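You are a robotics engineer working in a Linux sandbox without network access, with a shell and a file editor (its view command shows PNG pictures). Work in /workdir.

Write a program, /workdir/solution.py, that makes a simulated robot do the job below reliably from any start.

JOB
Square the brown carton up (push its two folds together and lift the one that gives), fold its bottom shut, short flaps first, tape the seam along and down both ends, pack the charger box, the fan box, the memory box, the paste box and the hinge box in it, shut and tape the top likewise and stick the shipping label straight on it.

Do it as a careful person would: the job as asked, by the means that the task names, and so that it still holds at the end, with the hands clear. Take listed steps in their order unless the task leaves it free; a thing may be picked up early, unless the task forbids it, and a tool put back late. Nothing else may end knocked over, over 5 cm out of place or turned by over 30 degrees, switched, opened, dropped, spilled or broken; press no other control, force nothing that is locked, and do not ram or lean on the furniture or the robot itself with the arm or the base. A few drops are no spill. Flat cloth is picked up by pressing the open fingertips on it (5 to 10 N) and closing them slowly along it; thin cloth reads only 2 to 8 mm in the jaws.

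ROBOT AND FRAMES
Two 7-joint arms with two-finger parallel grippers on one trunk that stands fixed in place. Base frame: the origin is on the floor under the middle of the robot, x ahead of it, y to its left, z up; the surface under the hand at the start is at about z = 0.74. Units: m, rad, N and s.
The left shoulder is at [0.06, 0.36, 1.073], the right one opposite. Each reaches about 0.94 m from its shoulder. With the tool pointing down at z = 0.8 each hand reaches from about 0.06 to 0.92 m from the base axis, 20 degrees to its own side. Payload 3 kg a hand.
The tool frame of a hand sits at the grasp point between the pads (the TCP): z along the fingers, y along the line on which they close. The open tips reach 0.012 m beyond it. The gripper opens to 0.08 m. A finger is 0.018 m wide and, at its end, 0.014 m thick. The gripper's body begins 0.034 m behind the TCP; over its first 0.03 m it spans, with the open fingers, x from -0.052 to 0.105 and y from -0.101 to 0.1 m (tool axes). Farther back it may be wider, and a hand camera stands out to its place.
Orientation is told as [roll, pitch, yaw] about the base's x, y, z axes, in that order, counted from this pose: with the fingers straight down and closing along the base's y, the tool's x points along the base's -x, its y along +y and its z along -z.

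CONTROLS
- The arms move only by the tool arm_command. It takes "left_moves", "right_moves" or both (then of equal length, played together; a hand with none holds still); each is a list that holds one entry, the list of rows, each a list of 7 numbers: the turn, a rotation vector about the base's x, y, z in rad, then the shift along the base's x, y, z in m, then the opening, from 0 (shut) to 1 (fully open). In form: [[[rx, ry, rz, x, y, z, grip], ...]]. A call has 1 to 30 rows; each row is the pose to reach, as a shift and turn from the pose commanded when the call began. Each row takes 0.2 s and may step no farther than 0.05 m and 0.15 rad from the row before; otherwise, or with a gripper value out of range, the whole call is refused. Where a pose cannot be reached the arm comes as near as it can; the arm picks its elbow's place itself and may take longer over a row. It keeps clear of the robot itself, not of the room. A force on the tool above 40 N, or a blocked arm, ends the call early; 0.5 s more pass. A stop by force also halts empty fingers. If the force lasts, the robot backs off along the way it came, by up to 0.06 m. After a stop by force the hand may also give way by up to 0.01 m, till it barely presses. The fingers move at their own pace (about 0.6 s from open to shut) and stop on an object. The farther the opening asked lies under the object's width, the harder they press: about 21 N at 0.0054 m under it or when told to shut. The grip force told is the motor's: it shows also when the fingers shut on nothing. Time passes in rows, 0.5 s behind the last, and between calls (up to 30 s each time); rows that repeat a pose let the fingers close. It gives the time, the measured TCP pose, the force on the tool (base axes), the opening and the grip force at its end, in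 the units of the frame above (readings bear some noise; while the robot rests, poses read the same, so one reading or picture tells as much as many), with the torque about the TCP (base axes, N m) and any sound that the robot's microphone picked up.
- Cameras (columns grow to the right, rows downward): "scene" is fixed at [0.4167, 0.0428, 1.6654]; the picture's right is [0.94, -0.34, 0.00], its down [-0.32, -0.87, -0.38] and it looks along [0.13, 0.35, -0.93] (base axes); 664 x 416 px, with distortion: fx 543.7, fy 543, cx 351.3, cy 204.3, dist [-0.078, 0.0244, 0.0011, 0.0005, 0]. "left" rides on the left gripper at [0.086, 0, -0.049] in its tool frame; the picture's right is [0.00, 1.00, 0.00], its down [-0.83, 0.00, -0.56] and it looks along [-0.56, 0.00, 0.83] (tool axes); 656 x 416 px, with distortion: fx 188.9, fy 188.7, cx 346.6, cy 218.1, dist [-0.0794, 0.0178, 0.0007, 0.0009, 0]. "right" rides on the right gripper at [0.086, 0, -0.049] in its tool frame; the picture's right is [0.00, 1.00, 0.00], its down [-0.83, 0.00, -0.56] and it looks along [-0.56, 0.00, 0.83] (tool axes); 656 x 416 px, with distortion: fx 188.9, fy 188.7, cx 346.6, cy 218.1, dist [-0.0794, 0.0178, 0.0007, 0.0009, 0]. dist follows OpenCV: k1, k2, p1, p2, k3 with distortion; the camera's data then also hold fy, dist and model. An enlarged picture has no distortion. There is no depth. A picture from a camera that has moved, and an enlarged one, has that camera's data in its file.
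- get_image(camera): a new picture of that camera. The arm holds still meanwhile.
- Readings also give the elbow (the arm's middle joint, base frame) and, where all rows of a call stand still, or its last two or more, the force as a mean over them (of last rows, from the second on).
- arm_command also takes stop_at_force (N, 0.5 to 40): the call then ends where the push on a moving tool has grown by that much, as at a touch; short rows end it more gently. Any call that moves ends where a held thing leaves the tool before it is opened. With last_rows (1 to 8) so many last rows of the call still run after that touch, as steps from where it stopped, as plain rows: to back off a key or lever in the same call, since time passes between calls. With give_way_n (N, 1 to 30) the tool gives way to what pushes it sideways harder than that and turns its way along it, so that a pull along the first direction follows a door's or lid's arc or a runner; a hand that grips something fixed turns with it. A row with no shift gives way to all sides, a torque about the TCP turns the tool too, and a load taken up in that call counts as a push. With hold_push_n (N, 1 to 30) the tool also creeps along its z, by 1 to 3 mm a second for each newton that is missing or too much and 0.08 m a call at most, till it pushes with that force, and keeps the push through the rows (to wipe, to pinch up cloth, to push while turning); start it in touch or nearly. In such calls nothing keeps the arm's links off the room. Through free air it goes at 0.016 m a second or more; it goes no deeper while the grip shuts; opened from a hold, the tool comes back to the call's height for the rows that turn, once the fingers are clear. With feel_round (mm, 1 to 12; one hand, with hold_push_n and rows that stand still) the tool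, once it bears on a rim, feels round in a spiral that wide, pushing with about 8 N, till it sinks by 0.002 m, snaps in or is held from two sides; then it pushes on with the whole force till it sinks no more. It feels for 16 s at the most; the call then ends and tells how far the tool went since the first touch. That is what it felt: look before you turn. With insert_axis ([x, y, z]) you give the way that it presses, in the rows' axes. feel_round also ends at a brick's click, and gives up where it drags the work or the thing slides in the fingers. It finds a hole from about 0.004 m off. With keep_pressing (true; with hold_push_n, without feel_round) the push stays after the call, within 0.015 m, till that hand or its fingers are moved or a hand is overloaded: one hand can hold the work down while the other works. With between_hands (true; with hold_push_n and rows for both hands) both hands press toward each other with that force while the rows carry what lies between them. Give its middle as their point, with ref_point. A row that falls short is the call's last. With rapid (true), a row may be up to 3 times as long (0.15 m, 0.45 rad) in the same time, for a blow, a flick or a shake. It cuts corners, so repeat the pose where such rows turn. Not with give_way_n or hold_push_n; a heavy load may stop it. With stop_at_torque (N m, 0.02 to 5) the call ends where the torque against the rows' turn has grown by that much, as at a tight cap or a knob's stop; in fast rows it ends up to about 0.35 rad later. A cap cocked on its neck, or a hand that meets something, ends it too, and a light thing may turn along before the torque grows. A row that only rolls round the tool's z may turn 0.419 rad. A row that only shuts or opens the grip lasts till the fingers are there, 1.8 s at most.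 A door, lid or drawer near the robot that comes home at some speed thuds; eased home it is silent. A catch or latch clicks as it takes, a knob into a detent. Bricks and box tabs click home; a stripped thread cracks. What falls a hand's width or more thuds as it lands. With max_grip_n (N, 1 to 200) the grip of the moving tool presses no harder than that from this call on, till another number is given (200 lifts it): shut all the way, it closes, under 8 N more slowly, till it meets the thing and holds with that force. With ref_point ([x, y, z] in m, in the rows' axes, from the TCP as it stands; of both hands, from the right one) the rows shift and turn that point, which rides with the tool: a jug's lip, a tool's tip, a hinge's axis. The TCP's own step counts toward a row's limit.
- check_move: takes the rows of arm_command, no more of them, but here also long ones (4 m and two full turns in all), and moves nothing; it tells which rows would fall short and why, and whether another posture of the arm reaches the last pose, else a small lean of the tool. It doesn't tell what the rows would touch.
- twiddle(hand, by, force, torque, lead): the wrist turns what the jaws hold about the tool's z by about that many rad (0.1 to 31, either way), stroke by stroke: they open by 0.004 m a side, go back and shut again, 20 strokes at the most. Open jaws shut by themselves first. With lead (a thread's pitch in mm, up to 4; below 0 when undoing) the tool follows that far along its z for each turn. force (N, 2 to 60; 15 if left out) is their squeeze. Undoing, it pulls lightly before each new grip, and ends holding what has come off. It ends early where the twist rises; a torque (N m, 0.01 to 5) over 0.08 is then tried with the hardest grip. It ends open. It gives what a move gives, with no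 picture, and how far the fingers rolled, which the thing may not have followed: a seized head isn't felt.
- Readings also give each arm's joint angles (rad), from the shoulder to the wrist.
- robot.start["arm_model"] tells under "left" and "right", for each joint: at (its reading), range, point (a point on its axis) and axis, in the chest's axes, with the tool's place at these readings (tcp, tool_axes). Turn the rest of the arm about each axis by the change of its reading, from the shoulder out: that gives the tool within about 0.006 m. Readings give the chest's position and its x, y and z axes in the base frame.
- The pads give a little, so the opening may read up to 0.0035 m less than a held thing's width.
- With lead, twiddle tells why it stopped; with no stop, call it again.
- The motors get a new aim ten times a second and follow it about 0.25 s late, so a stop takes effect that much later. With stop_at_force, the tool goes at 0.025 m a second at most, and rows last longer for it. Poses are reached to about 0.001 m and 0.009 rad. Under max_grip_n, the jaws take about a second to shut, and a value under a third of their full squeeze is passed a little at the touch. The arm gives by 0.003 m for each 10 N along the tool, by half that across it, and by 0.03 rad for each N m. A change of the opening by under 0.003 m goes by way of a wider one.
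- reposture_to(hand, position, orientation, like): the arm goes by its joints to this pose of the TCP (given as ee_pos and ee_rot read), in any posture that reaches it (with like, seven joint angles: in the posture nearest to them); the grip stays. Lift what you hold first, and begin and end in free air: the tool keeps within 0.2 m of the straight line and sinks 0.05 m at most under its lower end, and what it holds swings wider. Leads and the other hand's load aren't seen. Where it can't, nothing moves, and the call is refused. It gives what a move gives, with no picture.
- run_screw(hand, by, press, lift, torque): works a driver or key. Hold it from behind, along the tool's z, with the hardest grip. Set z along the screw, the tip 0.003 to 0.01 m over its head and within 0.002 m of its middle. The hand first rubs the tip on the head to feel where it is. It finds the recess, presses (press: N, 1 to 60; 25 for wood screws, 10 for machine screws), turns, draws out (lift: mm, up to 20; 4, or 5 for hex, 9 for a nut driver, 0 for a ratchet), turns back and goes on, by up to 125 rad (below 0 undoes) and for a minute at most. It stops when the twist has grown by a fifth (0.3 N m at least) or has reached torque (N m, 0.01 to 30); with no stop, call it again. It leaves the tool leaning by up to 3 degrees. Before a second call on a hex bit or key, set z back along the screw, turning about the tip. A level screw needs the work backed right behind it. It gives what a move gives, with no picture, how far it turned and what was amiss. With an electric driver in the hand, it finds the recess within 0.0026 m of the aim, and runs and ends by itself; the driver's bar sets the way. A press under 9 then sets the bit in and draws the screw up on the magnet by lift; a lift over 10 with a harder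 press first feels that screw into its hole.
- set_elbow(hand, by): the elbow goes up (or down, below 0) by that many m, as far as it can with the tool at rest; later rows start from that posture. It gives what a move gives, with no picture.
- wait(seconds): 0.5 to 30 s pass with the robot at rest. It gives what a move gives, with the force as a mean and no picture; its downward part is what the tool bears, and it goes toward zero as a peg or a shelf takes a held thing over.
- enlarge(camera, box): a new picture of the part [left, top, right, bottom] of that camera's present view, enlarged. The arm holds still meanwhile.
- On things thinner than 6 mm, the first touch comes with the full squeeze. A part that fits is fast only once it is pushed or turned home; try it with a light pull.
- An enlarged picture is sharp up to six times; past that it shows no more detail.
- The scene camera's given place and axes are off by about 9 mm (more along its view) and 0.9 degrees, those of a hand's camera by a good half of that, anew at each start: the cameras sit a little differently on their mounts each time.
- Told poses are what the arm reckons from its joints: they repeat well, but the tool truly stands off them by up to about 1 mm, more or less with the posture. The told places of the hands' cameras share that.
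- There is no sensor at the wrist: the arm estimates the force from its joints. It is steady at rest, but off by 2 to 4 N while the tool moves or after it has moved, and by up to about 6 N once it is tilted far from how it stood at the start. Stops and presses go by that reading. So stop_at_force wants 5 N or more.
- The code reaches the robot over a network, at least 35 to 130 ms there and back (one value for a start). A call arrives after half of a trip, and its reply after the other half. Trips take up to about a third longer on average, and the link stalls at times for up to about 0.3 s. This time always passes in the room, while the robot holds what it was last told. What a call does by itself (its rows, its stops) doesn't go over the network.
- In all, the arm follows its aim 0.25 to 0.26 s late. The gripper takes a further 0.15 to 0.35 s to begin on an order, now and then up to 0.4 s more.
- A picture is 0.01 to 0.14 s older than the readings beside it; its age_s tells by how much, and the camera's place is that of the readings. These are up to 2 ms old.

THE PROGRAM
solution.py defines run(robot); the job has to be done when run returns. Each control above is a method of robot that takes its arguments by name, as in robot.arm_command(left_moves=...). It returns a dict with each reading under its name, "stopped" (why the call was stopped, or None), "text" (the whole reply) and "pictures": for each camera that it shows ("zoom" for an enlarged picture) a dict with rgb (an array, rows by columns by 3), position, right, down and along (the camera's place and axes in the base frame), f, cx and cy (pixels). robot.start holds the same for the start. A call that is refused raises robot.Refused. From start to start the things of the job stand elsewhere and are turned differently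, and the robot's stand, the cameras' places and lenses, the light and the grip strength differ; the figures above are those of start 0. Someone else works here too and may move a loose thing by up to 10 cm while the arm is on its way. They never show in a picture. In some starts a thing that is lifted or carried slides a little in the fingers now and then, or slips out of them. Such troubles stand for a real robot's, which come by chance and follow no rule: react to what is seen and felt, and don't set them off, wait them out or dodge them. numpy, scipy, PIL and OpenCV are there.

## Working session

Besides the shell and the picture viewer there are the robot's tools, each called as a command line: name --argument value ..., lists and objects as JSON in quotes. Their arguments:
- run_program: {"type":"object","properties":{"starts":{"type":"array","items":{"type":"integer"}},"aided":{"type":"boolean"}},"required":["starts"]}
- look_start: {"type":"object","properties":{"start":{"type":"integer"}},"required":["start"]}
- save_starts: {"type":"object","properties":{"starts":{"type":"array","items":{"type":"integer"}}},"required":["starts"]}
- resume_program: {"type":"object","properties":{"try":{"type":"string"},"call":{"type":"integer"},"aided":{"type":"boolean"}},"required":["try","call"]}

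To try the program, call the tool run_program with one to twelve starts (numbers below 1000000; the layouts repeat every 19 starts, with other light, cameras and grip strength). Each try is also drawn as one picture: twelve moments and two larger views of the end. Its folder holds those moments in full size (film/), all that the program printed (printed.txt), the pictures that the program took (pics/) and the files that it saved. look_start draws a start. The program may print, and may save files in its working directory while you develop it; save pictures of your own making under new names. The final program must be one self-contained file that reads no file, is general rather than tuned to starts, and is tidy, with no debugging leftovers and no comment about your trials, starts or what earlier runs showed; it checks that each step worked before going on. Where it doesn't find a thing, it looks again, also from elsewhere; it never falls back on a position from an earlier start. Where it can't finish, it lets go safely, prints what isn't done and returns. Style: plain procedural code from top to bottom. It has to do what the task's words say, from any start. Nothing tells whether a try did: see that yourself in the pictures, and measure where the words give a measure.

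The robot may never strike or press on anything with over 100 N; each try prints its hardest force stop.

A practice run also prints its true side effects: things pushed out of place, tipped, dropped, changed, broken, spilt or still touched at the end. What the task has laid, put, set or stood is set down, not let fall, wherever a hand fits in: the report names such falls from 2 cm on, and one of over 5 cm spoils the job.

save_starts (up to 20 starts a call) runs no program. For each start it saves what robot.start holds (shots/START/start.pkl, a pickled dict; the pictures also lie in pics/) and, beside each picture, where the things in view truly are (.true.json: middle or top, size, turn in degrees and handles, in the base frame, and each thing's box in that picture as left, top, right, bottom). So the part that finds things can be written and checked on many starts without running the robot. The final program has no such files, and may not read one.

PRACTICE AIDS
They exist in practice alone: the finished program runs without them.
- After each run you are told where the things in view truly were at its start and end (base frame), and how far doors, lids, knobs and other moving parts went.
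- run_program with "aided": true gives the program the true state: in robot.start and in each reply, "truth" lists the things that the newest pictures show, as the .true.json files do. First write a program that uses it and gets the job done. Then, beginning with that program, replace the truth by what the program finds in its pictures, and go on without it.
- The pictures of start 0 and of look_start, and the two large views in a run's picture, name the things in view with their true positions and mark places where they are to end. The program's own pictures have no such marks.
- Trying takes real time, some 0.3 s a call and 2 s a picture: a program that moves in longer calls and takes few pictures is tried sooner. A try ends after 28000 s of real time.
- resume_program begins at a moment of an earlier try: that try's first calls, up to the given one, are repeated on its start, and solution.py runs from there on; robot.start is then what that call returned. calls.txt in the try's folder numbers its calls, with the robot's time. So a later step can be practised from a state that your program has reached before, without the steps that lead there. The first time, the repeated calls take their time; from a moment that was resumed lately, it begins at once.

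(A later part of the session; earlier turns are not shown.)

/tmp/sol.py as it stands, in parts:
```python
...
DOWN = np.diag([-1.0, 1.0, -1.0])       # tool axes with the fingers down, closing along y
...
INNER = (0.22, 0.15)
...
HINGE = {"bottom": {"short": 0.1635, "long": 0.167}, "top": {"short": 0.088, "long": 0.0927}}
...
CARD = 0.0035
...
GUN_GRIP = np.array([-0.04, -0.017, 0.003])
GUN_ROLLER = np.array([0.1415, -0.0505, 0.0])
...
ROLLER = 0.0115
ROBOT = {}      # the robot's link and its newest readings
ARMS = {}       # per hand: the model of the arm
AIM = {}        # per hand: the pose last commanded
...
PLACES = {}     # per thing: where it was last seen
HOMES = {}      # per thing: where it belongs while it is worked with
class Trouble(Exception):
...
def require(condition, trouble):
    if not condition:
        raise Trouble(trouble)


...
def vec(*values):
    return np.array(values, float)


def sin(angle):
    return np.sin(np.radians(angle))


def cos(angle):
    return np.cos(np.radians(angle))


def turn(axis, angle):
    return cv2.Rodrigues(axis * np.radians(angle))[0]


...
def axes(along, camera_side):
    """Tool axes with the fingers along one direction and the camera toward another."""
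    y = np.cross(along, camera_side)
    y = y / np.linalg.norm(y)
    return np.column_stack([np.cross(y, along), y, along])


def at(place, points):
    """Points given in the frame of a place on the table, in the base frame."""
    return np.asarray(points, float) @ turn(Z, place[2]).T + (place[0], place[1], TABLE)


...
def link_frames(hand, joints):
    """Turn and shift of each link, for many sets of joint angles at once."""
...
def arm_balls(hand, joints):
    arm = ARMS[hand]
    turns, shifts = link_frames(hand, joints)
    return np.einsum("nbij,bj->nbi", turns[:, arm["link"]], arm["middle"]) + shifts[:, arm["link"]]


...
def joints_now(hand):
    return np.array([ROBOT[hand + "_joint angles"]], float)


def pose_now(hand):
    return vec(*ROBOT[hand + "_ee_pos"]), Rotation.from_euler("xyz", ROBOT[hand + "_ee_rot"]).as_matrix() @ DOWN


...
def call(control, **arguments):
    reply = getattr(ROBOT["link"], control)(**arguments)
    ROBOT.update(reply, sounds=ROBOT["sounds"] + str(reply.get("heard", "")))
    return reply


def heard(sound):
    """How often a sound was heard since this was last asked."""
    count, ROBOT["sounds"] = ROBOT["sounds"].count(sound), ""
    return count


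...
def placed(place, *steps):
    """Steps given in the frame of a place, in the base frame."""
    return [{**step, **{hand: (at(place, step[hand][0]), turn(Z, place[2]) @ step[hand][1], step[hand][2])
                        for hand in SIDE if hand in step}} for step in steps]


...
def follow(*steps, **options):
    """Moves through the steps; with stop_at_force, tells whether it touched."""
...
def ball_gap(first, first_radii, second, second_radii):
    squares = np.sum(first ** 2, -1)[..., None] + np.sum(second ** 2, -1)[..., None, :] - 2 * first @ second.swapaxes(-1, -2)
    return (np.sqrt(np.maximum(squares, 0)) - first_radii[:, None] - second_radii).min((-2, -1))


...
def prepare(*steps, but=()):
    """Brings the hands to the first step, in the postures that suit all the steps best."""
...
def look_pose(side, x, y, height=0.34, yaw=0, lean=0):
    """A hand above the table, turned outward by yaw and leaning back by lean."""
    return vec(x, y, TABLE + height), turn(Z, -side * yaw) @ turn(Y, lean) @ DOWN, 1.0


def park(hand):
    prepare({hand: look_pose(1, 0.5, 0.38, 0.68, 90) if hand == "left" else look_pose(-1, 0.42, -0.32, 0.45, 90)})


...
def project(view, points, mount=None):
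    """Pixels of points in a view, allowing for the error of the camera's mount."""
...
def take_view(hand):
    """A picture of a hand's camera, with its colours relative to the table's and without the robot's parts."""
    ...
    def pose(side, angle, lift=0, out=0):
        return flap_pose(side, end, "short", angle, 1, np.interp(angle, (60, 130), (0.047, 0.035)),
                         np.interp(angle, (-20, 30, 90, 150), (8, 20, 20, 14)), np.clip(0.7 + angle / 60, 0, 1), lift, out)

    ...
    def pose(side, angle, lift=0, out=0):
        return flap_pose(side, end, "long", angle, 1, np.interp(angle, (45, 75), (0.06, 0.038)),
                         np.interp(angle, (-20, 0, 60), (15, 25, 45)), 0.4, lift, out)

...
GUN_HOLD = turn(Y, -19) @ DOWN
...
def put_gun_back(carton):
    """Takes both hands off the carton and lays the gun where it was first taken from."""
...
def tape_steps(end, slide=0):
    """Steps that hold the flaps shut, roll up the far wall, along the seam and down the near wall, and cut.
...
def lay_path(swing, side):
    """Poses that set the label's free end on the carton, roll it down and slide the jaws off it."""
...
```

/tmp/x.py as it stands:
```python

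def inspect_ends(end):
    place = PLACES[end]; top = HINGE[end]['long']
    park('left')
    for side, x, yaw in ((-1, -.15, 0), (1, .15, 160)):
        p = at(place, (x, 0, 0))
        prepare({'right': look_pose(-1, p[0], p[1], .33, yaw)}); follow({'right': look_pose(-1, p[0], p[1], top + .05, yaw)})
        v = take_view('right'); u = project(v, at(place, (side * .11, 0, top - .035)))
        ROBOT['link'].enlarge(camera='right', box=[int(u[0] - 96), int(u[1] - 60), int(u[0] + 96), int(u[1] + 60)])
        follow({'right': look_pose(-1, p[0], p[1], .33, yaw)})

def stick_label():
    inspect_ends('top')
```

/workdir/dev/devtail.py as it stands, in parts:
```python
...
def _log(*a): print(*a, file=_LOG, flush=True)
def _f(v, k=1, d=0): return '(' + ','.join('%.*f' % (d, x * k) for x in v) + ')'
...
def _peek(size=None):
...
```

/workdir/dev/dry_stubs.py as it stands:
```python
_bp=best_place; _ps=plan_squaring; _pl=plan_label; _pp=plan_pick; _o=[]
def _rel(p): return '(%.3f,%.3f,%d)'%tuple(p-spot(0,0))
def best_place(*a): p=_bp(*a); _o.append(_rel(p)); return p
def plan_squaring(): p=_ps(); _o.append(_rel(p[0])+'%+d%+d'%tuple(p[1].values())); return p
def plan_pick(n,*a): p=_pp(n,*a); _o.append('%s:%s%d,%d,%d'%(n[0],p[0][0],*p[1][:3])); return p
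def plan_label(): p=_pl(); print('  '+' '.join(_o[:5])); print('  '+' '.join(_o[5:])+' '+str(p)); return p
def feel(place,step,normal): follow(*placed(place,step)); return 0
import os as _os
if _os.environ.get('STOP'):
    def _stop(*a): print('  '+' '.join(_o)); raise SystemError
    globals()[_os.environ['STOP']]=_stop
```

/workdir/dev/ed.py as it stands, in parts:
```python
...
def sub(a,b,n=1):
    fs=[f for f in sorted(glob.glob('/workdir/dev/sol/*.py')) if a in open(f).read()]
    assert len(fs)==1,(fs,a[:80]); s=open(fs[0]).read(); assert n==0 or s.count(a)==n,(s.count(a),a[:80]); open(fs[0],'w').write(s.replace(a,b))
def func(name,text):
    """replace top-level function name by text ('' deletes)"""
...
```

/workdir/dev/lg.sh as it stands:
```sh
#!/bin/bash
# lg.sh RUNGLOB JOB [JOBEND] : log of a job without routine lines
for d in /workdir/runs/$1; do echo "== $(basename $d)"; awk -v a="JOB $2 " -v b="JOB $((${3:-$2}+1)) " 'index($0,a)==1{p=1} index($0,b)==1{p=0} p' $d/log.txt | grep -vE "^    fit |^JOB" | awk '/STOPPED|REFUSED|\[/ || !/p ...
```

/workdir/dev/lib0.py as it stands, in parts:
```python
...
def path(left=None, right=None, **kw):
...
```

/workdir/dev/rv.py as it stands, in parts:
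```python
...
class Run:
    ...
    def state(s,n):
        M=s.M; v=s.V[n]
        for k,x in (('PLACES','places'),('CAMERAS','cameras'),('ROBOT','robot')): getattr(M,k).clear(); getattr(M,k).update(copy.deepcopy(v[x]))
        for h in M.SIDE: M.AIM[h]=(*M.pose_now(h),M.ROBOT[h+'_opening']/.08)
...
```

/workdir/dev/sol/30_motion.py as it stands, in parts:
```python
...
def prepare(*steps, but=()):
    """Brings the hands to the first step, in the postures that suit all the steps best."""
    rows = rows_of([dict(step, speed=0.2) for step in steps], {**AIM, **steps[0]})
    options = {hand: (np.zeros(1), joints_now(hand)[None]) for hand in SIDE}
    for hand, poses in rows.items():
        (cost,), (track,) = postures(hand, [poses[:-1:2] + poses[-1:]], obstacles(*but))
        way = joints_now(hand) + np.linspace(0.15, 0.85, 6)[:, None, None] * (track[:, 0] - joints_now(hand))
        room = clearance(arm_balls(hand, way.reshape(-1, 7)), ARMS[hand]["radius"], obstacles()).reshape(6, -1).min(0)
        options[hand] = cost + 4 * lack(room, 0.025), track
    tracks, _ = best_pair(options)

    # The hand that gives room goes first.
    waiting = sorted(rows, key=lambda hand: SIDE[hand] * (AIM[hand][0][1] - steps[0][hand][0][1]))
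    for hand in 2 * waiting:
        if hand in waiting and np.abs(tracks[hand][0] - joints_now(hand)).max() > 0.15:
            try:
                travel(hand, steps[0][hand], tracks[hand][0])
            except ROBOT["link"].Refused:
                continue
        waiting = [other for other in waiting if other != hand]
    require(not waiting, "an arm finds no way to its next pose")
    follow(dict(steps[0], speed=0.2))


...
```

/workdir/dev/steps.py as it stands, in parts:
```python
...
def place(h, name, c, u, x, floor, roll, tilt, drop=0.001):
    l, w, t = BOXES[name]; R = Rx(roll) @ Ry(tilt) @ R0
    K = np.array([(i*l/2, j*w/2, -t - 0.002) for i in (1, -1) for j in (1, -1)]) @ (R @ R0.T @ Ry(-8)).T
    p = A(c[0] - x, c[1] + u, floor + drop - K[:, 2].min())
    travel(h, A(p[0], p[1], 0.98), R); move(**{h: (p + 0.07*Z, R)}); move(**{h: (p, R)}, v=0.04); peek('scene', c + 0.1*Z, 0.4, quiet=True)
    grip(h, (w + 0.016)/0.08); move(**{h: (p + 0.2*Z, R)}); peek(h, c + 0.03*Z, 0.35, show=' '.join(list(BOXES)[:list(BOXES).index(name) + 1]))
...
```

View /workdir/runs/039_start3/pics/422_zoom.png

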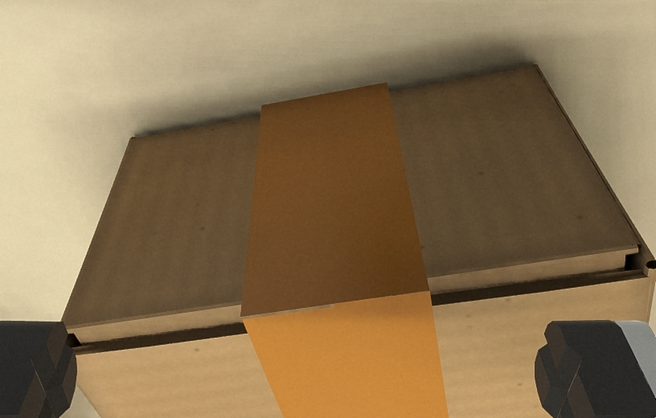

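```bash
cd /workdir; W=150 N=26 dev/lg.sh '037_start9' 3; W=150 N=48 dev/lg.sh '037_start2' 3 | tail -38; grep -h "heard: rip" runs/036*/log.txt runs/035*/log.txt | head -12 | cut -c1-170
```

```text
== 037_start9
    locate True bottom (0.4674,0.1717,25.4,86.5,91.3,54.3,55.0) ERR(0,1) 0.4 bbf=53 bw=90 fbf=53 ftf=1 lbf=87 lw=90 rbf=92 rw=90 
    locate True gun (0.5519,-0.1108,10.0) ERR(0,0) -0.0 (old)  
#82 t218 rp tape_shut:6 r q(0.5,-0.0,-0.0,2.0,0.0,1.4,0.3) dq0.07
#83 t220 rp tape_shut:6 l q(0.2,-0.5,0.2,2.6,0.1,1.1,-2.4) dq0.02
#85 t223 mv take_gun:2 |r e(1,0,0) F(2,1,0) o48.0
    locate True gun (0.5524,-0.1095,9.9) ERR(0,1) -0.1  
#87 t225 mv take_gun:5 |r F(2,-2,-1) o48.0
#88 t227 mv take_gun:6 |r F(1,0,0) o48.0
#89 t228 mv take_gun:7 |r F(0,-1,1) o22.0
#90 t232 mv take_gun:10 |r F(1,1,-6) o22.0
#91 t241 mv run_tape:4 |l e(1,-2,5) F(2,2,15) o42.6 |r F(0,0,-4) o22.0 T(0.0,-0.2,0.1) g21
       peek inside(467,170,901) -155.0 gun in tool (-37,17,17) h(51,0,-15) bbf=90 bw=90 fbf=90 lbf=90 lw=90 rbf=92 rtf=-0 rw=90
#93 t243 mv feel:4 |r e(2,0,1) F(3,1,-5) o22.0 T(0.2,-0.6,-0.0) g21
       peek inside(467,170,901) -155.0 gun in tool (-37,17,17) h(51,-1,-14) bbf=90 bw=90 fbf=90 lbf=90 rbf=92 rtf=-0 rw=90
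#95 t247 mv run_tape:7 |r e(0,-1,0) F(0,0,-5) o22.0 T(0.1,-0.2,0.0) g21
       peek inside(467,170,901) -155.0 gun in tool (-37,17,18) h(50,0,-14) bbf=90 bw=90 fbf=90 lbf=90 rbf=92 rtf=-0 rw=90
#97 t251 mv put_gun_back:4 |l F(0,-1,0) o43.6 |r F(0,0,-5) o22.0
#98 t256 mv put_gun_back:7 |r e(0,0,-1) F(1,0,-4) o22.0
#99 t259 mv put_gun_back:9 |r e(0,0,1) F(1,0,2) o22.0
#100 t260 mv put_gun_back:10 |r F(2,0,1) o48.0
#101 t262 mv put_gun_back:11 |r e(-1,0,0) F(3,0,-1) o48.0
TROUBLE require<run_tape<tape_shut the tape does not take on the far wall
#105 t264 mv let_go:7 |l F(0,0,0) o79.6
#106 t266 mv let_go:8 |l e(0,1,0) F(0,1,0) o79.6
#107 t268 mv let_go:7 |r F(2,1,0) o80.0
#108 t269 mv let_go:8 |r e(0,0,1) F(2,0,-1) o80.0
#91 t240 mv run_tape:4 |l e(1,-2,5) F(-2,0,16) o42.8 |r F(1,0,-6) o21.8 T(-0.0,0.0,0.2) g25
       peek inside(481,101,901) -166.0 gun in tool (-33,17,15) h(55,0,-16) bbf=90 btf=2 bw=90 fbf=90 ftf=1 lbf=90 lw=90 rbf=92 rtf=0 rw=90
#93 t241 mv run_tape:4 |l e(1,-2,5) F(0,-1,16) o43.0 |r e(0,0,1) F(2,1,-5) o21.8 T(-0.1,-0.0,0.4) g25
       peek inside(481,100,901) -166.0 gun in tool (-34,17,15) h(55,0,-16) bbf=90 bw=90 fbf=90 lbf=90 rbf=92 rtf=0 rw=90
#95 t243 mv feel:4 |r e(1,0,0) F(4,4,-5) o22.1 T(0.0,-0.5,0.2) g25
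       peek inside(481,100,901) -166.0 gun in tool (-34,17,14) h(54,0,-16) bbf=90 bw=90 fbf=90 lbf=90 rbf=92 rtf=0 rw=90
#97 t244 mv feel:4 |r e(2,0,0) F(6,3,-5) o22.1 T(0.0,-0.8,0.3) g25
       peek inside(481,100,901) -166.0 gun in tool (-34,18,15) h(54,0,-16) bbf=90 bw=90 fbf=90 lbf=90 rbf=92 rtf=0 rw=90
#99 t248 mv run_tape:7 |r F(1,0,-4) o22.1 [heard: rip] T(-0.1,0.0,0.1) g25
       peek inside(481,101,901) -166.0 gun in tool (-34,17,15) h(54,0,-16) bbf=90 bw=90 fbf=90 lbf=90 rbf=92 rtf=0 rw=90
#101 t249 mv feel:4 |r e(0,0,1) F(1,1,0) o22.1 T(-0.2,-0.0,0.3) g25
       peek inside(481,101,901) -166.0 gun in tool (-34,17,15) h(54,0,-16) bbf=90 bw=90 fbf=90 lbf=90 rbf=92 rtf=0 rw=90
#103 t250 mv feel:4 |r e(0,0,4) F(2,1,6) o22.1 [heard: rip] T(-0.2,0.2,0.2) g25
       peek inside(481,101,901) -166.0 gun in tool (-35,18,15) h(53,0,-16) bbf=90 bw=90 fbf=90 lbf=90 rbf=92 rtf=0 rw=90
#105 t252 mv run_tape:11 |r e(0,0,4) F(1,2,7) o22.1 [heard: rip] T(-0.1,0.1,0.1) g25
       peek inside(481,101,901) -166.0 gun in tool (-34,17,15) h(54,0,-16) bbf=90 bw=90 fbf=90 lbf=92 rbf=92 rtf=0 rw=90
#107 t258 mv run_tape:13 |l F(1,-1,0) o44.1 |r e(1,0,3) F(3,2,5) o22.1 [heard: rip, rip, rip] T(-0.0,-0.7,0.5) g25
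       peek inside(481,101,901) -166.0 gun in tool (-34,18,15) h(53,0,-16) bbf=90 bw=90 fbf=90 ftf=1 lbf=92 rbf=92 rtf=0 rw=90
#109 t265 mv run_tape:13 |l F(0,-2,0) o60.1 |r e(0,0,2) F(0,1,2) o22.3 [heard: rip, rip] T(0.1,-0.8,0.1) g25
       peek inside(481,101,901) -166.0 gun in tool (-35,18,15) h(54,-1,-16) bbf=90 bw=90 fbf=90 ftf=1 lbf=92 ltf=0 lw=90 rbf=92 rw=90
#111 t268 mv run_tape:13 |l e(1,-1,5) F(-3,-2,12) o60.1 |r F(4,0,-8) o21.8 T(0.2,0.2,0.4) g25
       peek inside(481,101,901) -166.0 gun in tool (-34,17,15) h(54,0,-16) bbf=90 bw=90 fbf=90 lbf=92 ltf=0 lw=90 rbf=92
#113 t270 mv feel:4 |r e(-1,0,0) F(-2,0,-7) o22.1 [heard: rip] T(-0.1,0.6,0.3) g25
       peek inside(482,101,902) -166.0 gun in tool (-34,17,15) h(54,0,-16) bbf=90 bw=90 fbf=90 lbf=92 ltf=0 lw=90 rbf=92
#115 t274 mv run_tape:17 |r e(0,0,-1) F(-2,1,-6) o22.5 [heard: rip] T(-0.1,0.4,0.1) g25
       peek inside(482,101,901) -166.0 gun in tool (-36,16,15) h(53,3,-16) bbf=90 bw=90 fbf=90 lbf=92 ltf=0 lw=90 rbf=92
#117 t275 mv run_tape:20 |r e(-3,0,1) F(-10,-4,2) o22.7 T(-0.4,0.7,0.1) g24
       peek inside(484,102,901) -166.0 gun in tool (-36,16,15) h(54,2,-16) bbf=90 bw=90 fbf=90 lbf=91 ltf=0 lw=90 rbf=92
#119 t276 mv run_tape:20 |r e(-5,0,2) F(-14,-5,4) o22.7 T(-0.2,0.7,0.3) g25
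       peek inside(488,103,901) -166.0 gun in tool (-36,16,14) h(54,3,-15) bbf=90 bw=90 fbf=90 lbf=91 ltf=0 lw=90 rbf=92
#121 t278 mv run_tape:20 |r e(-5,0,4) F(-16,-3,8) o23.1 T(-0.3,0.7,0.0) g25
       peek inside(492,104,901) -166.0 gun in tool (-36,15,14) h(54,4,-15) bbf=90 bw=90 fbf=90 lbf=91 ltf=0 lw=90 rbf=92
#123 t281 mv put_gun_back:4 |l F(-1,-1,0) o60.1 |r F(1,2,-4) o22.5 [heard: snap]
#124 t286 mv put_gun_back:7 |r e(0,0,-1) F(0,-1,-4) o22.1
#125 t289 mv put_gun_back:9 |r e(0,0,1) F(1,0,-2) o22.1
#126 t290 mv put_gun_back:10 |r F(1,0,0) o48.1
#127 t292 mv put_gun_back:11 |r e(-1,1,0) F(2,1,-1) o48.1
    locate True bottom (0.4937,0.1015,14.3,1.0,80.2,81.0,82.0,82.6) ERR(3,-3) 0.3 bbf=90 bw=90 fbf=90 ftf=0 lbf=91 lw=90 rbf=92 rw=90 
```

```bash
cd /workdir && cat > dev/x_tape.py <<'E'

def _rolling(point, normal, lean, force, speed=0.04, slide=0):
    gun = axes(-Y, vec(cos(lean), 0, -sin(lean)))
    arm = gun @ (GUN_GRIP - GUN_ROLLER - slide * X)
    lever = np.cross(Y, arm)
    give = force * (0.0004 * normal + 0.03 * lever * (lever @ normal))
    return {"right": (point + ROLLER * normal - give + arm, gun @ GUN_HOLD, 0), "speed": speed, "give": give}

def tape_shut(end):
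    call('wait', seconds=0.5)
    PLACES[end] = place = vec(0.4674,0.1717,25.4, 0, 90, 90, 90, 90)
    AIM['right'] = (*pose_now('right'), 0); p, R = pose_now('left'); AIM['left'] = (p - .005*Z, R, .55)
    top, wall = HINGE[end]["long"] + CARD / 2, INNER[0] / 2 + CARD
    far, near = vec(wall, 0, top), vec(-wall, 0, top)
    def go(tag, *steps):
        follow(*placed(place, *steps))
        position, tool = pose_now("right")
        _log('       ', tag, 'roller', _f((position + tool @ GUN_HOLD.T @ (GUN_ROLLER - GUN_GRIP) - at(place, top*Z)) @ turn(Z, place[2]), 1000, 1), 'T', _f(np.array(ROBOT['right_ft_torque']) @ turn(Z, place[2]), 1, 2), 'F', _f(np.array(ROBOT['right_force']) @ turn(Z, place[2]), 1, 1))
        return heard('rip')
    go('free', _rolling(far + (0.006, 0, -0.04), X, 90, 0))
    for F in (2, 3.5, 5, 6, 7, 8, 9, 10, 12, 14):
        if go(F, _rolling(far - 0.04 * Z, X, 90, F, 0.01)): break
    ROBOT['link'].get_image(camera='right'); _peek()
    for d in (36, 32, 28, 24, 20, 16, 12, 8):
        go(d, _rolling(far - d / 1000 * Z, X, 90, F))
    _peek()
    raise _Stop
E
python3 dev/build.py resume=037_start9:3 extra=dev/x_tape.py snap=0
```

```text
resume /workdir/runs/037_start9 call 76 t 209.0 ['75 209.0 s arm_command', '76 209.1 s get_image', '77 210.9 s reposture_to']
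1582 lines
```

resume_program --try "037_start9" --call 91 --aided true

```text
start 9: the program ran to its end; ended at 254 s after 17 calls; force stops 0; side effects: px carton back bottom is still touched; px carton front bottom is still touched; px gun is still touched; picture: runs/040_start9/film.png
truly, at the start (base frame, m): charger box middle [0.69, 0.435, 0.755], turned -115.0 degrees; brown carton inside top [0.484, 0.294, 0.818], turned -102.0 degrees; fan box middle [0.716, 0.255, 0.751], turned -127.0 degrees; memory box middle [0.684, 0.166, 0.749], turned 9.0 degrees; paste box middle [0.692, 0.085, 0.752], turned -24.0 degrees; hinge box middle [0.741, 0.016, 0.752], turned 1.0 degrees; shipping label middle [0.541, 0.493, 0.815], turned -96.0 degrees; label feeder middle [0.566, 0.491, 0.777], turned -96.0 degrees; brown carton back wall middle [0.492, 0.139, 0.751], turned to 178.0 degrees (shut 90.0, open 0.0); brown carton left bottom flap middle [0.452, 0.337, 0.748], turned to 0.0 degrees (shut 90.0, open 0.0); brown carton back top flap middle [0.574, 0.121, 0.751], turned to 0.0 degrees (shut 90.0, open 0.0); brown carton back bottom flap middle [0.41, 0.156, 0.751], turned to 0.0 degrees (shut 90.0, open 0.0); brown carton left wall middle [0.53, 0.32, 0.748], turned to 2.0 degrees (shut 90.0, open 0.0); brown carton front bottom flap middle [0.441, 0.303, 0.742], turned to 0.0 degrees (shut 90.0, open 0.0); red tape gun middle [0.552, -0.111, 0.769], turned 10.0 degrees; brown carton left top flap middle [0.609, 0.303, 0.748], turned to 0.0 degrees (shut 90.0, open 0.0)
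truly, at the end (base frame, m): brown carton middle [0.434, 0.239, 0.862], turned -155.0 degrees; charger box middle [0.69, 0.435, 0.755], turned -115.0 degrees; brown carton inside top [0.466, 0.17, 0.901], turned -155.0 degrees; fan box middle [0.716, 0.255, 0.751], turned -127.0 degrees; memory box middle [0.684, 0.166, 0.749], turned 9.0 degrees; paste box middle [0.692, 0.085, 0.752], turned -24.0 degrees; hinge box middle [0.741, 0.016, 0.752], turned 1.0 degrees; shipping label middle [0.541, 0.493, 0.815], turned -96.0 degrees; brown carton right bottom flap middle [0.399, 0.138, 0.902], turned to 91.7 degrees (shut 90.0, open 0.0); red tape gun middle [0.62, 0.245, 1.044], turned 48.0 degrees; brown carton back bottom flap middle [0.482, 0.134, 0.907], turned to 90.3 degrees (shut 90.0, open 0.0); brown carton front bottom flap middle [0.45, 0.204, 0.907], turned to 90.3 degrees (shut 90.0, open 0.0); brown carton back wall middle [0.499, 0.1, 0.862], turned to 90.3 degrees (shut 90.0, open 0.0); brown carton left bottom flap middle [0.533, 0.201, 0.904], turned to 90.1 degrees (shut 90.0, open 0.0); brown carton back top flap middle [0.498, 0.101, 0.778], turned to 2.0 degrees (shut 90.0, open 0.0); brown carton front top flap middle [0.434, 0.239, 0.778], turned to 0.2 degrees (shut 90.0, open 0.0)
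truly, parts that move: brown carton back wall turns from 90 (shut) to 0 (open) degrees: 178 at the start, 45 to 178 on the way, 90.3 at the end; brown carton left bottom flap turns from 90 (shut) to 0 (open) degrees: 0 at the start, 0 to 142.1 on the way, 90.1 at the end; brown carton back top flap turns from 90 (shut) to 0 (open) degrees: 0 at the start, 0 to 2 on the way, 2 at the end; brown carton back bottom flap turns from 90 (shut) to 0 (open) degrees: 0 at the start, -0.2 to 90.3 on the way, 90.3 at the end; brown carton left wall turns from 90 (shut) to 0 (open) degrees: 2 at the start, 2 to 135 on the way, 89.7 at the end; brown carton front bottom flap turns from 90 (shut) to 0 (open) degrees: 0 at the start, -0.4 to 90.3 on the way, 90.3 at the end; brown carton left top flap turns from 90 (shut) to 0 (open) degrees: 0 at the start, 0 to 0.3 on the way, 0.3 at the end; brown carton front top flap turns from 90 (shut) to 0 (open) degrees: 0 at the start, 0 to 3.2 on the way, 0.2 at the end
```

```bash
cd /workdir; cat runs/040_start9/log.txt | sed 's/ T(.*g2.//' | cut -c1-150 | paste - - | cut -c1-220
```

```text
JOB 3 tape_shut ('bottom',) at call 76	#77 t242 wait tape_shut:1 |l e(-49,-105,-133) F(1,2,16) o42.6 |r e(130,134,-21) F(-1,-0,-4) o22.0
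#78 t243 mv go:1 |r e(0,-1,0) F(-0,0,-6) o22.0	        free roller (131.2,-0.5,-39.8) T (-0.01,-0.14,0.01) F (-0.1,0.5,-5.7)
#79 t245 mv go:1 |r e(0,-1,0) F(1,-0,-5) o22.0	        2 roller (123.7,-0.7,-39.7) T (0.04,-0.29,-0.06) F (0.7,-0.6,-5.3)
#80 t246 mv go:1 |r e(1,-0,0) F(3,1,-5) o22.0	        3.5 roller (123.0,-0.7,-39.3) T (0.04,-0.82,0.02) F (3.4,-0.8,-5.0)
#81 t247 mv go:1 |r e(1,-0,1) F(3,1,-4) o22.0	        5 roller (121.7,-0.2,-38.9) T (0.04,-0.89,0.07) F (3.5,-0.3,-4.3)
#82 t248 mv go:1 |r e(1,0,0) F(3,1,-4) o22.0 [heard: rip]	        6 roller (120.8,0.1,-39.1) T (-0.03,-0.93,0.03) F (3.5,-0.5,-4.5)
       peek inside(466,170,901) -155.0 gun in tool (-37,18,16) h(51,-1,-15) bbf=90 btf=2 bw=90 fbf=90 ftf=0 lbf=90 ltf=0 lw=90 rbf=92	#85 t249 mv go:1 |r e(1,-0,0) F(3,1,-6) o22.2
        36 roller (120.2,-0.3,-35.2) T (0.07,-0.91,0.07) F (3.4,-0.1,-5.5)	#86 t249 mv go:1 |r e(1,0,1) F(3,1,-6) o22.2
        32 roller (120.0,-0.1,-30.6) T (0.04,-0.92,-0.05) F (3.6,-0.3,-6.2)	#87 t250 mv go:1 |r e(1,-1,1) F(4,2,-6) o22.2
        28 roller (119.5,-0.7,-26.6) T (0.04,-0.93,0.12) F (4.1,-0.2,-5.6)	#88 t251 mv go:1 |r e(1,-0,1) F(3,2,-5) o22.2
        24 roller (119.6,-0.1,-22.6) T (-0.12,-0.98,0.00) F (3.5,-0.0,-5.2)	#89 t252 mv go:1 |r e(0,-0,1) F(4,2,-5) o22.2
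        20 roller (119.5,-0.2,-18.5) T (-0.07,-0.89,0.09) F (4.6,-0.1,-4.9)	#90 t253 mv go:1 |r e(0,-0,1) F(4,2,-5) o22.2
        16 roller (119.4,0.3,-14.7) T (-0.12,-0.75,-0.01) F (3.9,-0.2,-4.9)	#91 t253 mv go:1 |r e(1,0,1) F(3,1,-5) o22.2
        12 roller (119.7,0.4,-10.5) T (-0.03,-0.84,0.03) F (3.5,-0.6,-5.4)	#92 t254 mv go:1 |r e(1,-0,1) F(4,1,-5) o22.2
        8 roller (119.5,0.0,-6.4) T (-0.05,-0.81,0.00) F (3.8,-0.2,-5.1)	       peek inside(466,170,901) -155.0 gun in tool (-37,18,17) h(51,-1,-15) bbf=90 btf=2 bw=90 fbf=90 ftf=0 lbf=90 rbf=92
STOPPED AS ASKED	
```

```bash
cd /workdir; cat dev/dry2.py; cat /tmp/tq.py; cat dev/ed.py
```

```text
"""dry run of dev/sol on layouts with stubbed perception: dry2.py 0,1,2 [v] [jobs substring]"""
import os; os.environ['OMP_NUM_THREADS']='1'; os.environ['OPENBLAS_NUM_THREADS']='1'
import sys,glob,pickle,time,inspect,traceback; sys.path.insert(0,'/workdir/dev')
import numpy as np
from truth import TRUTH
from multiprocessing import Pool
np.set_printoptions(precision=2,suppress=True,linewidth=220)
def source(): return ''.join(open(f).read() for f in sorted(glob.glob('/workdir/dev/sol/*.py')))
def load():
    import types; M=types.ModuleType('sol'); open('/tmp/sol.py','w').write(source()); exec(compile(source(),'/tmp/sol.py','exec'),M.__dict__); M.cv2.setNumThreads(1); return M
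LOW=('call','follow','prepare','travel','set_grip','<listcomp>','<lambda>','run')
class Fake:
    class Refused(Exception): pass
    def __init__(s,M,layout,verbose):
        s.M=M; s.start=pickle.load(open('/workdir/shots/%d/start.pkl'%layout,'rb')); s.verbose=verbose; s.t=0; s.n=0; s.W={}; s.out=[]
        s.q={h:np.array([s.start[h+'_joint angles']],float) for h in M.SIDE}; s.cmd={h:(np.array(s.start[h+'_ee_pos']),M.DOWN) for h in M.SIDE}; s.g={h:1. for h in M.SIDE}
    def where(s):
        f=sys._getframe(); st=[]
        while f:
            if f.f_code.co_filename=='/tmp/sol.py' and f.f_code.co_name not in LOW: st.append((f.f_code.co_name,f.f_locals,f.f_lineno))
            f=f.f_back
        return st
    def reply(s):
        M=s.M; r={'stopped':None,'time_s':s.t,'heard':'rip, snap' if not s.verbose else 'rip'}; st=s.where(); fn=st[0][0] if st else ''
        for h in s.q:
            p,R=s.cmd[h]; o=s.g[h]*.08
            if o==0: o={'move_carton':.003,'take_gun':.022,'run_tape':.022,'feel':.022,'put_gun_back':.022}.get(fn,M.PLACES[st[0][1]['name']][4] if fn in('pick','put_in') else 0)
            r.update({h+'_ee_pos':list(p),h+'_ee_rot':list(M.Rotation.from_matrix(R@M.DOWN).as_euler('xyz')),h+'_joint angles':list(s.q[h][0]),h+'_force':[0,8*M.SIDE[h],0],h+'_opening':o})
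        return r
    def check(s,tag=''):
        M=s.M; st=s.where(); key=(st[0][0]+':'+str(st[0][1].get('end',st[0][1].get('name',st[0][1].get('kind',''))))[:3]) if st else '-'
        if s.verbose: key+=':%d'%st[0][2]
        W=s.W.setdefault(key+tag,{})
        def put(k,v,lim):
            if v<lim and v<W.get(k,9): W[k]=v
        B={h:M.arm_balls(h,s.q[h])[0] for h in s.q}
        for h in B:
            a=M.ARMS[h]; m=np.minimum(s.q[h][0]-a['range'][:,0],a['range'][:,1]-s.q[h][0]); put(h[0]+'.q%d'%(m.argmin()+1),m.min(),.08)
            if 'table' not in M.PLACES: continue
            fixed=M.obstacles(*[n for n in M.PLACES if n!='table']); obs={'table':fixed[:1],'wall':fixed[1:2],'equip':fixed[2:]}
            for n in M.PLACES:
                if n not in('table','label') and not (n=='gun' and s.g['right']==0 and h=='right') and not(st and n==st[0][1].get('name')): obs[n]=M.obstacles(*[k for k in M.PLACES if k!=n])
            for n,b in obs.items():
                for part,sel in (('arm',(a['link']>0)&(a['link']<7)),('hand',a['link']==7)):
                    if part=='hand' and n in M.HINGE and not key.startswith(('pick','put_in','take_gun','look','park','put_gun','take_label')) and not tag: continue
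                    if n in('flat',*M.HINGE) and key.startswith(('stand_up','turn_over','move_c','draw_flat','push_f')) and not tag: continue
                    put('%s.%s/%s'%(h[0],part,n),float(M.clearance(B[h][sel],a['radius'][sel],b)),.012 if part=='arm' else .006)
            far,near=a['link']>=5,a['link']==0; put(h[0]+'.self',M.ball_gap(B[h][far],a['radius'][far],B[h][near],a['radius'][near]),.03)
        put('arms',M.ball_gap(B['left'],M.ARMS['left']['radius'],B['right'],M.ARMS['right']['radius']),.03)
    def arm_command(s,left_moves=None,right_moves=None,**kw):
        M=s.M; Rot=M.Rotation; s.n+=1; mv={h:np.array(m[0]) for h,m in (('left',left_moves),('right',right_moves)) if m}; base=dict(s.cmd)
        for h,m in mv.items():
            d=np.diff(np.vstack([np.zeros(6),m[:,:6]]),axis=0); Rs=Rot.from_rotvec(np.vstack([np.zeros(3),m[:,:3]]))
            assert not(len(m)>30 or np.linalg.norm(d[:,3:],axis=1).max()>.05 or (Rs[1:]*Rs[:-1].inv()).magnitude().max()>.15 or m[:,6].min()<0 or m[:,6].max()>1),'rows'
        N=len(next(iter(mv.values())))
        for i in range(N):
            for h,m in mv.items():
                p=base[h][0]+m[i,3:6]; R=Rot.from_rotvec(m[i,:3]).as_matrix()@base[h][1]; s.g[h]=m[i,6]
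                s.q[h],e=M.solve_joints(h,s.q[h],p,R,4); s.cmd[h]=(p,R)
                if e[0]>0.003: W=s.W.setdefault(s.where()[0][0]+' SHORT',{}); W[h]=max(W.get(h,0),e[0])
            if (N-1-i)%3==0: s.check()
            s.t+=.2
        s.t+=.7; return s.reply()
    def reposture_to(s,hand,position,orientation,like):
        M=s.M; s.n+=1; R=M.Rotation.from_euler('xyz',orientation).as_matrix()@M.DOWN; p=np.array(position); q0=s.q[hand]
        q,e=M.solve_joints(hand,np.array([like]),p,R,20)
        for k in np.linspace(0,1,8)[1:]: s.q[hand]=q0+(q-q0)*k; s.check('~')
        if s.verbose: s.out.append('   %s %s q %s'%(s.where()[0][0],hand,q[0]))
        s.cmd[hand]=(p,R); s.t+=1+abs(q-q0).max(); return s.reply()
    def wait(s,seconds): s.n+=1; s.t+=seconds; return s.reply()
def truth_places(M,layout):
    T=TRUTH[layout]; v=M.vec; P={'table':v(T['gun'][0]+.148,T['gun'][1]+.301,0)}
    P['leaflet']=M.moved(v(*T['leaflet']),(-.0965,0,0)) if 'leaflet' in T else P['table']+(.105,0,0)
    P.update(gun=v(*T['gun']),label=v(*T['label'],.075),feeder=v(*T['label'],.075),flat=v(*T['flat']))
    for n in M.BOXES: P[n]=v(*T[n],*M.BOXES[n])
    return P
def one(layout):
    M=load(); R=Fake(M,layout,'v' in sys.argv[2:]); t=time.time()
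    def survey():
        M.PLACES.update(truth_places(M,layout))
        for pose in M.LOOKS[1:]+M.LOOKS[:1]: M.look(*pose)
    M.survey=survey; M.take_view=lambda *a,**k:None; M.locate=lambda *a,**k:True; M.shows=lambda *a,**k:0; M.print=lambda *a:R.out.append(str(a[0])[:150])
    exec(open('/workdir/dev/dry_stubs.py').read(),M.__dict__)
    try: M.run(R)
    except SystemError: pass
    except Exception: R.out.append(traceback.format_exc()[-900:])
    o=['  %s: %s'%(k,' '.join('%s %.0f'%(n,v*1000) for n,v in W.items())) for k,W in R.W.items() if W and not any(x in k for x in os.environ.get('HIDE','@').split(','))]
    return '\n'.join(['== %d: %d calls, %.0f s sim, cpu %.0f'%(layout,R.n,R.t,time.time()-t)]+o+[x for x in R.out if 'The carton is packed' not in x])
if __name__=='__main__':
    L=range(19) if sys.argv[1]=='all' else [int(x) for x in sys.argv[1].split(',')]
    with Pool(2) as P: print('\n'.join(P.map(one,L,1)))
import sys; sys.path.insert(0,'/workdir/dev')
from dry2 import *
L=int(sys.argv[1]); end=sys.argv[2]
M=load(); R=Fake(M,L,0); M.ROBOT.update(R.start,link=R,sounds='')
for h in M.SIDE: M.model_arm(h,R.start); M.AIM[h]=(*M.pose_now(h),1.)
M.PLACES.update(truth_places(M,L)); del M.PLACES['flat']
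for sp in eval(sys.argv[3]):
    place=M.spot(*sp); gun=M.PLACES['gun']
    steps=[M.gun_grip(gun,.25,.6),M.gun_grip(gun,0,0),M.gun_grip(gun,.3,0)]+[s for s in M.placed(place,*sum(M.tape_steps(end),[])) if 'right' in s]+[M.gun_grip(gun,.3,0),M.gun_grip(gun,0,0)]
    rows=M.rows_of([dict(s,speed=.2) for s in steps],{**M.AIM,**steps[0]})['right'][::2]
    (c,),(t,)=M.postures('right',[rows],M.obstacles('gun'))
    print(sp)
    arm=M.ARMS['right']
    def sig(q):
        turns,shifts=M.link_frames('right',q); tcp=turns[:,7]@arm['tcp']+shifts[:,7]
        axis=np.einsum("nkij,kj->nki",turns[:,:7],arm["axis"]); point=np.einsum("nkij,kj->nki",turns[:,:7],arm["point"])+shifts[:,:7]
        return np.linalg.svd(np.concatenate([np.cross(axis,tcp[:,None]-point),.3*axis],axis=2),compute_uv=False)[:,-1]
    print('sig',sig(t[c.argmin()])[::2]*100)
    for i in np.argsort(c)[:11]:
        b=t[i]; a=arm['range']; m=np.minimum(b-a[:,0],a[:,1]-b); k,j=np.unravel_index(m.argmin(),m.shape); s=sig(b)
        print('%.1f'%c[i],b[0],b[3],'q%d m%.2f@%d dq %.2f sig %.3f@%d'%(j+1,m.min(),k,abs(np.diff(b,axis=0)).max(),s.min(),s.argmin()))
import glob
def sub(a,b,n=1):
    fs=[f for f in sorted(glob.glob('/workdir/dev/sol/*.py')) if a in open(f).read()]
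    assert len(fs)==1,(fs,a[:80]); s=open(fs[0]).read(); assert n==0 or s.count(a)==n,(s.count(a),a[:80]); open(fs[0],'w').write(s.replace(a,b))
def func(name,text):
    """replace top-level function name by text ('' deletes)"""
    import re
    for f in sorted(glob.glob('/workdir/dev/sol/*.py')):
        s=open(f).read(); m=re.search(r'^def %s\(.*?(?=\n\n\n|\n\Z)'%name,s,re.S|re.M)
        if m:
            t=text.strip('\n'); open(f,'w').write(s[:m.start()]+t+s[m.end():] if t else s[:m.start()].rstrip('\n')+s[m.end():]); return
    raise KeyError(name)
```

```bash
cd /workdir && cat > /tmp/t1.py <<'E'
import sys; sys.path.insert(0,'dev')
import rv, numpy as np, types
def test(pat,n,steps_of,hand):
    R=rv.Run(pat); M=R.M; R.state(n)
    class Ref(Exception): pass
    def rp(**k):
        q0=M.joints_now(hand)[0]; q1=np.array(k['like']); print(pat,'from',q0,'to',q1,k['position'],k['orientation'])
        Q=q0+np.linspace(0,1,9)[:,None]*(q1-q0); t,s=M.link_frames(hand,Q); print(t[:,7]@M.ARMS[hand]['tcp']+s[:,7])
        o=[h for h in M.SIDE if h!=hand][0]
        print(M.ball_gap(M.arm_balls(hand,Q),M.ARMS[hand]['radius'],M.arm_balls(o,M.joints_now(o)),M.ARMS[o]['radius'])); raise SystemError
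    M.ROBOT['link']=types.SimpleNamespace(reposture_to=rp,Refused=Ref)
    try: M.prepare(*steps_of(M),but=['label'])
    except SystemError: pass
def a(M):
    p=M.at(M.PLACES['top'],(.15,0,0)); return [{'right':M.look_pose(-1,p[0],p[1],.33,160)}]
test('039_start3',380,a,'right')
test('037_start2',409,lambda M:[{'left':p} for p in M.lay_path(20,-1)],'left')
E
python3 /tmp/t1.py
```

```text
039_start3 from [ 0.564 -0.009  0.302  2.08   0.003  1.072  0.866] to [ 0.633  1.005  0.012  0.526 -0.01   1.599 -2.154] [0.7055502863648899, 0.11718346671893884, 1.07] [0.0, 0.0, 2.792526803190927]
[[0.412 0.055 1.07 ]
 [0.456 0.078 1.086]
 [0.5   0.095 1.096]
 [0.544 0.106 1.101]
 [0.584 0.112 1.101]
 [0.62  0.113 1.096]
 [0.65  0.112 1.088]
 [0.673 0.109 1.077]
 [0.689 0.105 1.064]]
[0.245 0.24  0.222 0.218 0.215 0.212 0.216 0.224 0.234]
037_start2 from [ 2.169  0.826 -2.22   2.899  1.742  0.55  -0.215] to [ 1.696 -0.095 -1.017  2.394 -1.273  1.029 -2.823] [0.5271416985733031, 0.13829680536237596, 1.0187425331979199] [-0.9031096534815952, -0.22165692370278056, 2.0433416564244355]
[[0.449 0.452 1.023]
 [0.457 0.409 0.971]
 [0.449 0.367 0.925]
 [0.435 0.329 0.894]
 [0.426 0.297 0.88 ]
 [0.43  0.267 0.884]
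 [0.452 0.234 0.904]
 [0.488 0.191 0.947]
 [0.527 0.138 1.019]]
[0.332 0.343 0.343 0.348 0.356 0.36  0.337 0.284 0.251]
```

```bash
cd /workdir && python3 - <<'E'
import sys; sys.path.insert(0,'dev')
from ed import *
func('travel','''
def travel(hand, pose, joints, stages):
    """Takes an arm to a pose in the posture nearest to the joint angles; in more stages it keeps straighter."""
    start, first = AIM[hand][0], joints_now(hand)
    for share in np.arange(1, stages + 1) / stages:
        position, like = start + share * (pose[0] - start), first + share * (joints - first)
        tool = pose[1] if share == 1 else link_frames(hand, like)[0][0, 7] @ ARMS[hand]["tool_axes"].T
        reply = call("reposture_to", hand=hand, position=position.tolist(), like=like[0].tolist(),
                     orientation=Rotation.from_matrix(tool @ DOWN).as_euler("xyz").tolist())
        AIM[hand] = (*(pose_now(hand) if reply["stopped"] else (position, tool)), AIM[hand][2])
        require(not reply["stopped"], reply["stopped"])
''')
sub('for hand in 2 * waiting:','for stages, hand in itertools.product((1, 1, 3, 3), waiting):')
sub('travel(hand, steps[0][hand], tracks[hand][0])','travel(hand, steps[0][hand], tracks[hand][0], stages)')
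E
cat > dev/x_look.py <<'E'

def inspect_ends(end):
    place = PLACES[end]; top = HINGE[end]['long']
    park('left')
    for side, x, y, yaw in ((-1, -.13, 0, 0), (1, .125, -.07, 150)):
        p = at(place, (x, y, 0))
        try:
            prepare({'right': look_pose(-1, p[0], p[1], top + .12, yaw)}); follow({'right': look_pose(-1, p[0], p[1], top + .035, yaw)})
            v = take_view('right'); u = project(v, at(place, (side * .11, 0, top - .035)))
            ROBOT['link'].enlarge(camera='right', box=[int(u[0] - 96), int(u[1] - 60), int(u[0] + 96), int(u[1] + 60)])
            follow({'right': look_pose(-1, p[0], p[1], top + .12, yaw)})
        except Trouble as t: _log('inspect', t)
    follow({'right': look_pose(-1, place[0], place[1] - .15, .35, 90)})
E
python3 - <<'E'
s=open('/workdir/dev/x_tape.py').read()
i=s.index("    go('free'")
s=s[:i]+'''    go('free', _rolling(far + (0.015, 0, -0.04), X, 108, 0), _rolling(far + (0.006, 0, -0.04), X, 126, 0))
    for F in (3, 5, 7, 9, 11):
        if go(F, _rolling(far - 0.04 * Z, X, 126, F, 0.01)): break
    for d in (32, 24, 16, 8):
        go(d, _rolling(far - d / 1000 * Z, X, 126, F + 1))
    go('corner', _rolling(far + (0.008, 0, 0.007), Z, 120, 0), _rolling(far + (-0.012, 0, 0.007), Z, 105, 0))
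    go('top', _rolling(far - 0.012 * X, Z, 105, 9, 0.015))
    go('top50', _rolling(far - 0.031 * X, Z, 96, 10), _rolling(far - 0.05 * X, Z, 88, 11))
    approach, up, along, down, cuts = tape_steps(end)
    go('along', *along[2:-2])
    go('corner', _rolling(near + (-0.005, 0, 0.004), -X, 28, 0), _rolling(near + (-0.005, 0, -0.016), -X, 22, 0))
    for F in (3, 5, 7, 9):
        go(F, _rolling(near - 0.016 * Z, -X, 22, F, 0.01))
    for d in (26, 36, 46, 56, 66):
        go(d, _rolling(near - d / 1000 * Z, -X, 22, 9))
    for lean in (30, 36, 39, 42, 45, 48, 51):
        follow(*placed(place, _rolling(near - 0.066 * Z, -X, lean, 5))); _log('        lean', lean)
        if heard('snap'): break
    HOMES['gun'] = PLACES['gun']
    put_gun_back(place)
    inspect_ends(end)
    raise _Stop
'''
open('/workdir/dev/x_tape.py','w').write(s)
E
cat dev/x_look.py dev/x_tape.py > /tmp/x.py; python3 dev/build.py resume=037_start9:3 extra=/tmp/x.py snap=0
```

```text
resume /workdir/runs/037_start9 call 76 t 209.0 ['75 209.0 s arm_command', '76 209.1 s get_image', '77 210.9 s reposture_to']
1613 lines
```

resume_program --try "037_start9" --call 91 --aided true

```text
start 9: the program ran to its end; ended at 252 s after 8 calls; force stops 0; side effects: px gun is still touched; picture: runs/041_start9/film.png
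truly, at the start (base frame, m): charger box middle [0.69, 0.435, 0.755], turned -115.0 degrees; brown carton inside top [0.484, 0.294, 0.818], turned -102.0 degrees; fan box middle [0.716, 0.255, 0.751], turned -127.0 degrees; memory box middle [0.684, 0.166, 0.749], turned 9.0 degrees; paste box middle [0.692, 0.085, 0.752], turned -24.0 degrees; hinge box middle [0.741, 0.016, 0.752], turned 1.0 degrees; shipping label middle [0.541, 0.493, 0.815], turned -96.0 degrees; label feeder middle [0.566, 0.491, 0.777], turned -96.0 degrees; brown carton back wall middle [0.492, 0.139, 0.751], turned to 178.0 degrees (shut 90.0, open 0.0); brown carton left bottom flap middle [0.452, 0.337, 0.748], turned to 0.0 degrees (shut 90.0, open 0.0); brown carton back top flap middle [0.574, 0.121, 0.751], turned to 0.0 degrees (shut 90.0, open 0.0); brown carton back bottom flap middle [0.41, 0.156, 0.751], turned to 0.0 degrees (shut 90.0, open 0.0); brown carton left wall middle [0.53, 0.32, 0.748], turned to 2.0 degrees (shut 90.0, open 0.0); brown carton front bottom flap middle [0.441, 0.303, 0.742], turned to 0.0 degrees (shut 90.0, open 0.0); red tape gun middle [0.552, -0.111, 0.769], turned 10.0 degrees; brown carton left top flap middle [0.609, 0.303, 0.748], turned to 0.0 degrees (shut 90.0, open 0.0)
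truly, at the end (base frame, m): brown carton middle [0.435, 0.24, 0.861], turned -155.0 degrees; charger box middle [0.69, 0.435, 0.755], turned -115.0 degrees; brown carton inside top [0.467, 0.17, 0.901], turned -155.0 degrees; fan box middle [0.716, 0.255, 0.751], turned -127.0 degrees; memory box middle [0.684, 0.166, 0.749], turned 9.0 degrees; paste box middle [0.692, 0.085, 0.752], turned -24.0 degrees; hinge box middle [0.741, 0.016, 0.752], turned 1.0 degrees; shipping label middle [0.541, 0.493, 0.815], turned -96.0 degrees; red tape gun middle [0.652, 0.259, 0.896], turned -159.0 degrees; brown carton left wall middle [0.568, 0.217, 0.861], turned to 89.6 degrees (shut 90.0, open 0.0); brown carton left bottom flap middle [0.534, 0.201, 0.905], turned to 87.4 degrees (shut 90.0, open 0.0); brown carton right bottom flap middle [0.4, 0.139, 0.902], turned to 91.5 degrees (shut 90.0, open 0.0); brown carton back bottom flap middle [0.486, 0.128, 0.93], turned to 53.3 degrees (shut 90.0, open 0.0); brown carton front bottom flap middle [0.448, 0.212, 0.93], turned to 53.2 degrees (shut 90.0, open 0.0); brown carton left top flap middle [0.568, 0.216, 0.782], turned to 0.3 degrees (shut 90.0, open 0.0); brown carton right wall middle [0.365, 0.123, 0.861], turned to 89.6 degrees (shut 90.0, open 0.0)
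truly, parts that move: brown carton back wall turns from 90 (shut) to 0 (open) degrees: 178 at the start, 90.3 to 178 on the way, 90.4 at the end; brown carton left bottom flap turns from 90 (shut) to 0 (open) degrees: 0 at the start, 0 to 90.1 on the way, 87.4 at the end; brown carton back top flap turns from 90 (shut) to 0 (open) degrees: 0 at the start, 0 to 0 on the way, 0 at the end; brown carton back bottom flap turns from 90 (shut) to 0 (open) degrees: 0 at the start, 0 to 90.3 on the way, 53.3 at the end; brown carton left wall turns from 90 (shut) to 0 (open) degrees: 2 at the start, 2 to 89.6 on the way, 89.6 at the end; brown carton front bottom flap turns from 90 (shut) to 0 (open) degrees: 0 at the start, 0 to 90.3 on the way, 53.2 at the end; brown carton left top flap turns from 90 (shut) to 0 (open) degrees: 0 at the start, 0 to 0.3 on the way, 0.3 at the end; brown carton right bottom flap turns from 90 (shut) to 0 (open) degrees: 91.7 at the start, 91.5 to 91.7 on the way, 91.5 at the end
The right hand could not get clear: right hand out of reach, approached as far as the arm can row 20 (row 20: the arm is stretched; short by 0.005 m and 0.0 rad)
Stopped: right hand out of reach, approached as far as the arm can row 4 (row 4: the arm is stretched; short by 0.01 m and 0.052 rad). Not done: taping the bottom, turning the carton over, packing the memory box, packing the paste box, packing the charger box, packing the fan box, packing the hinge box, folding the top, taping the top, sticking the label on.
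```

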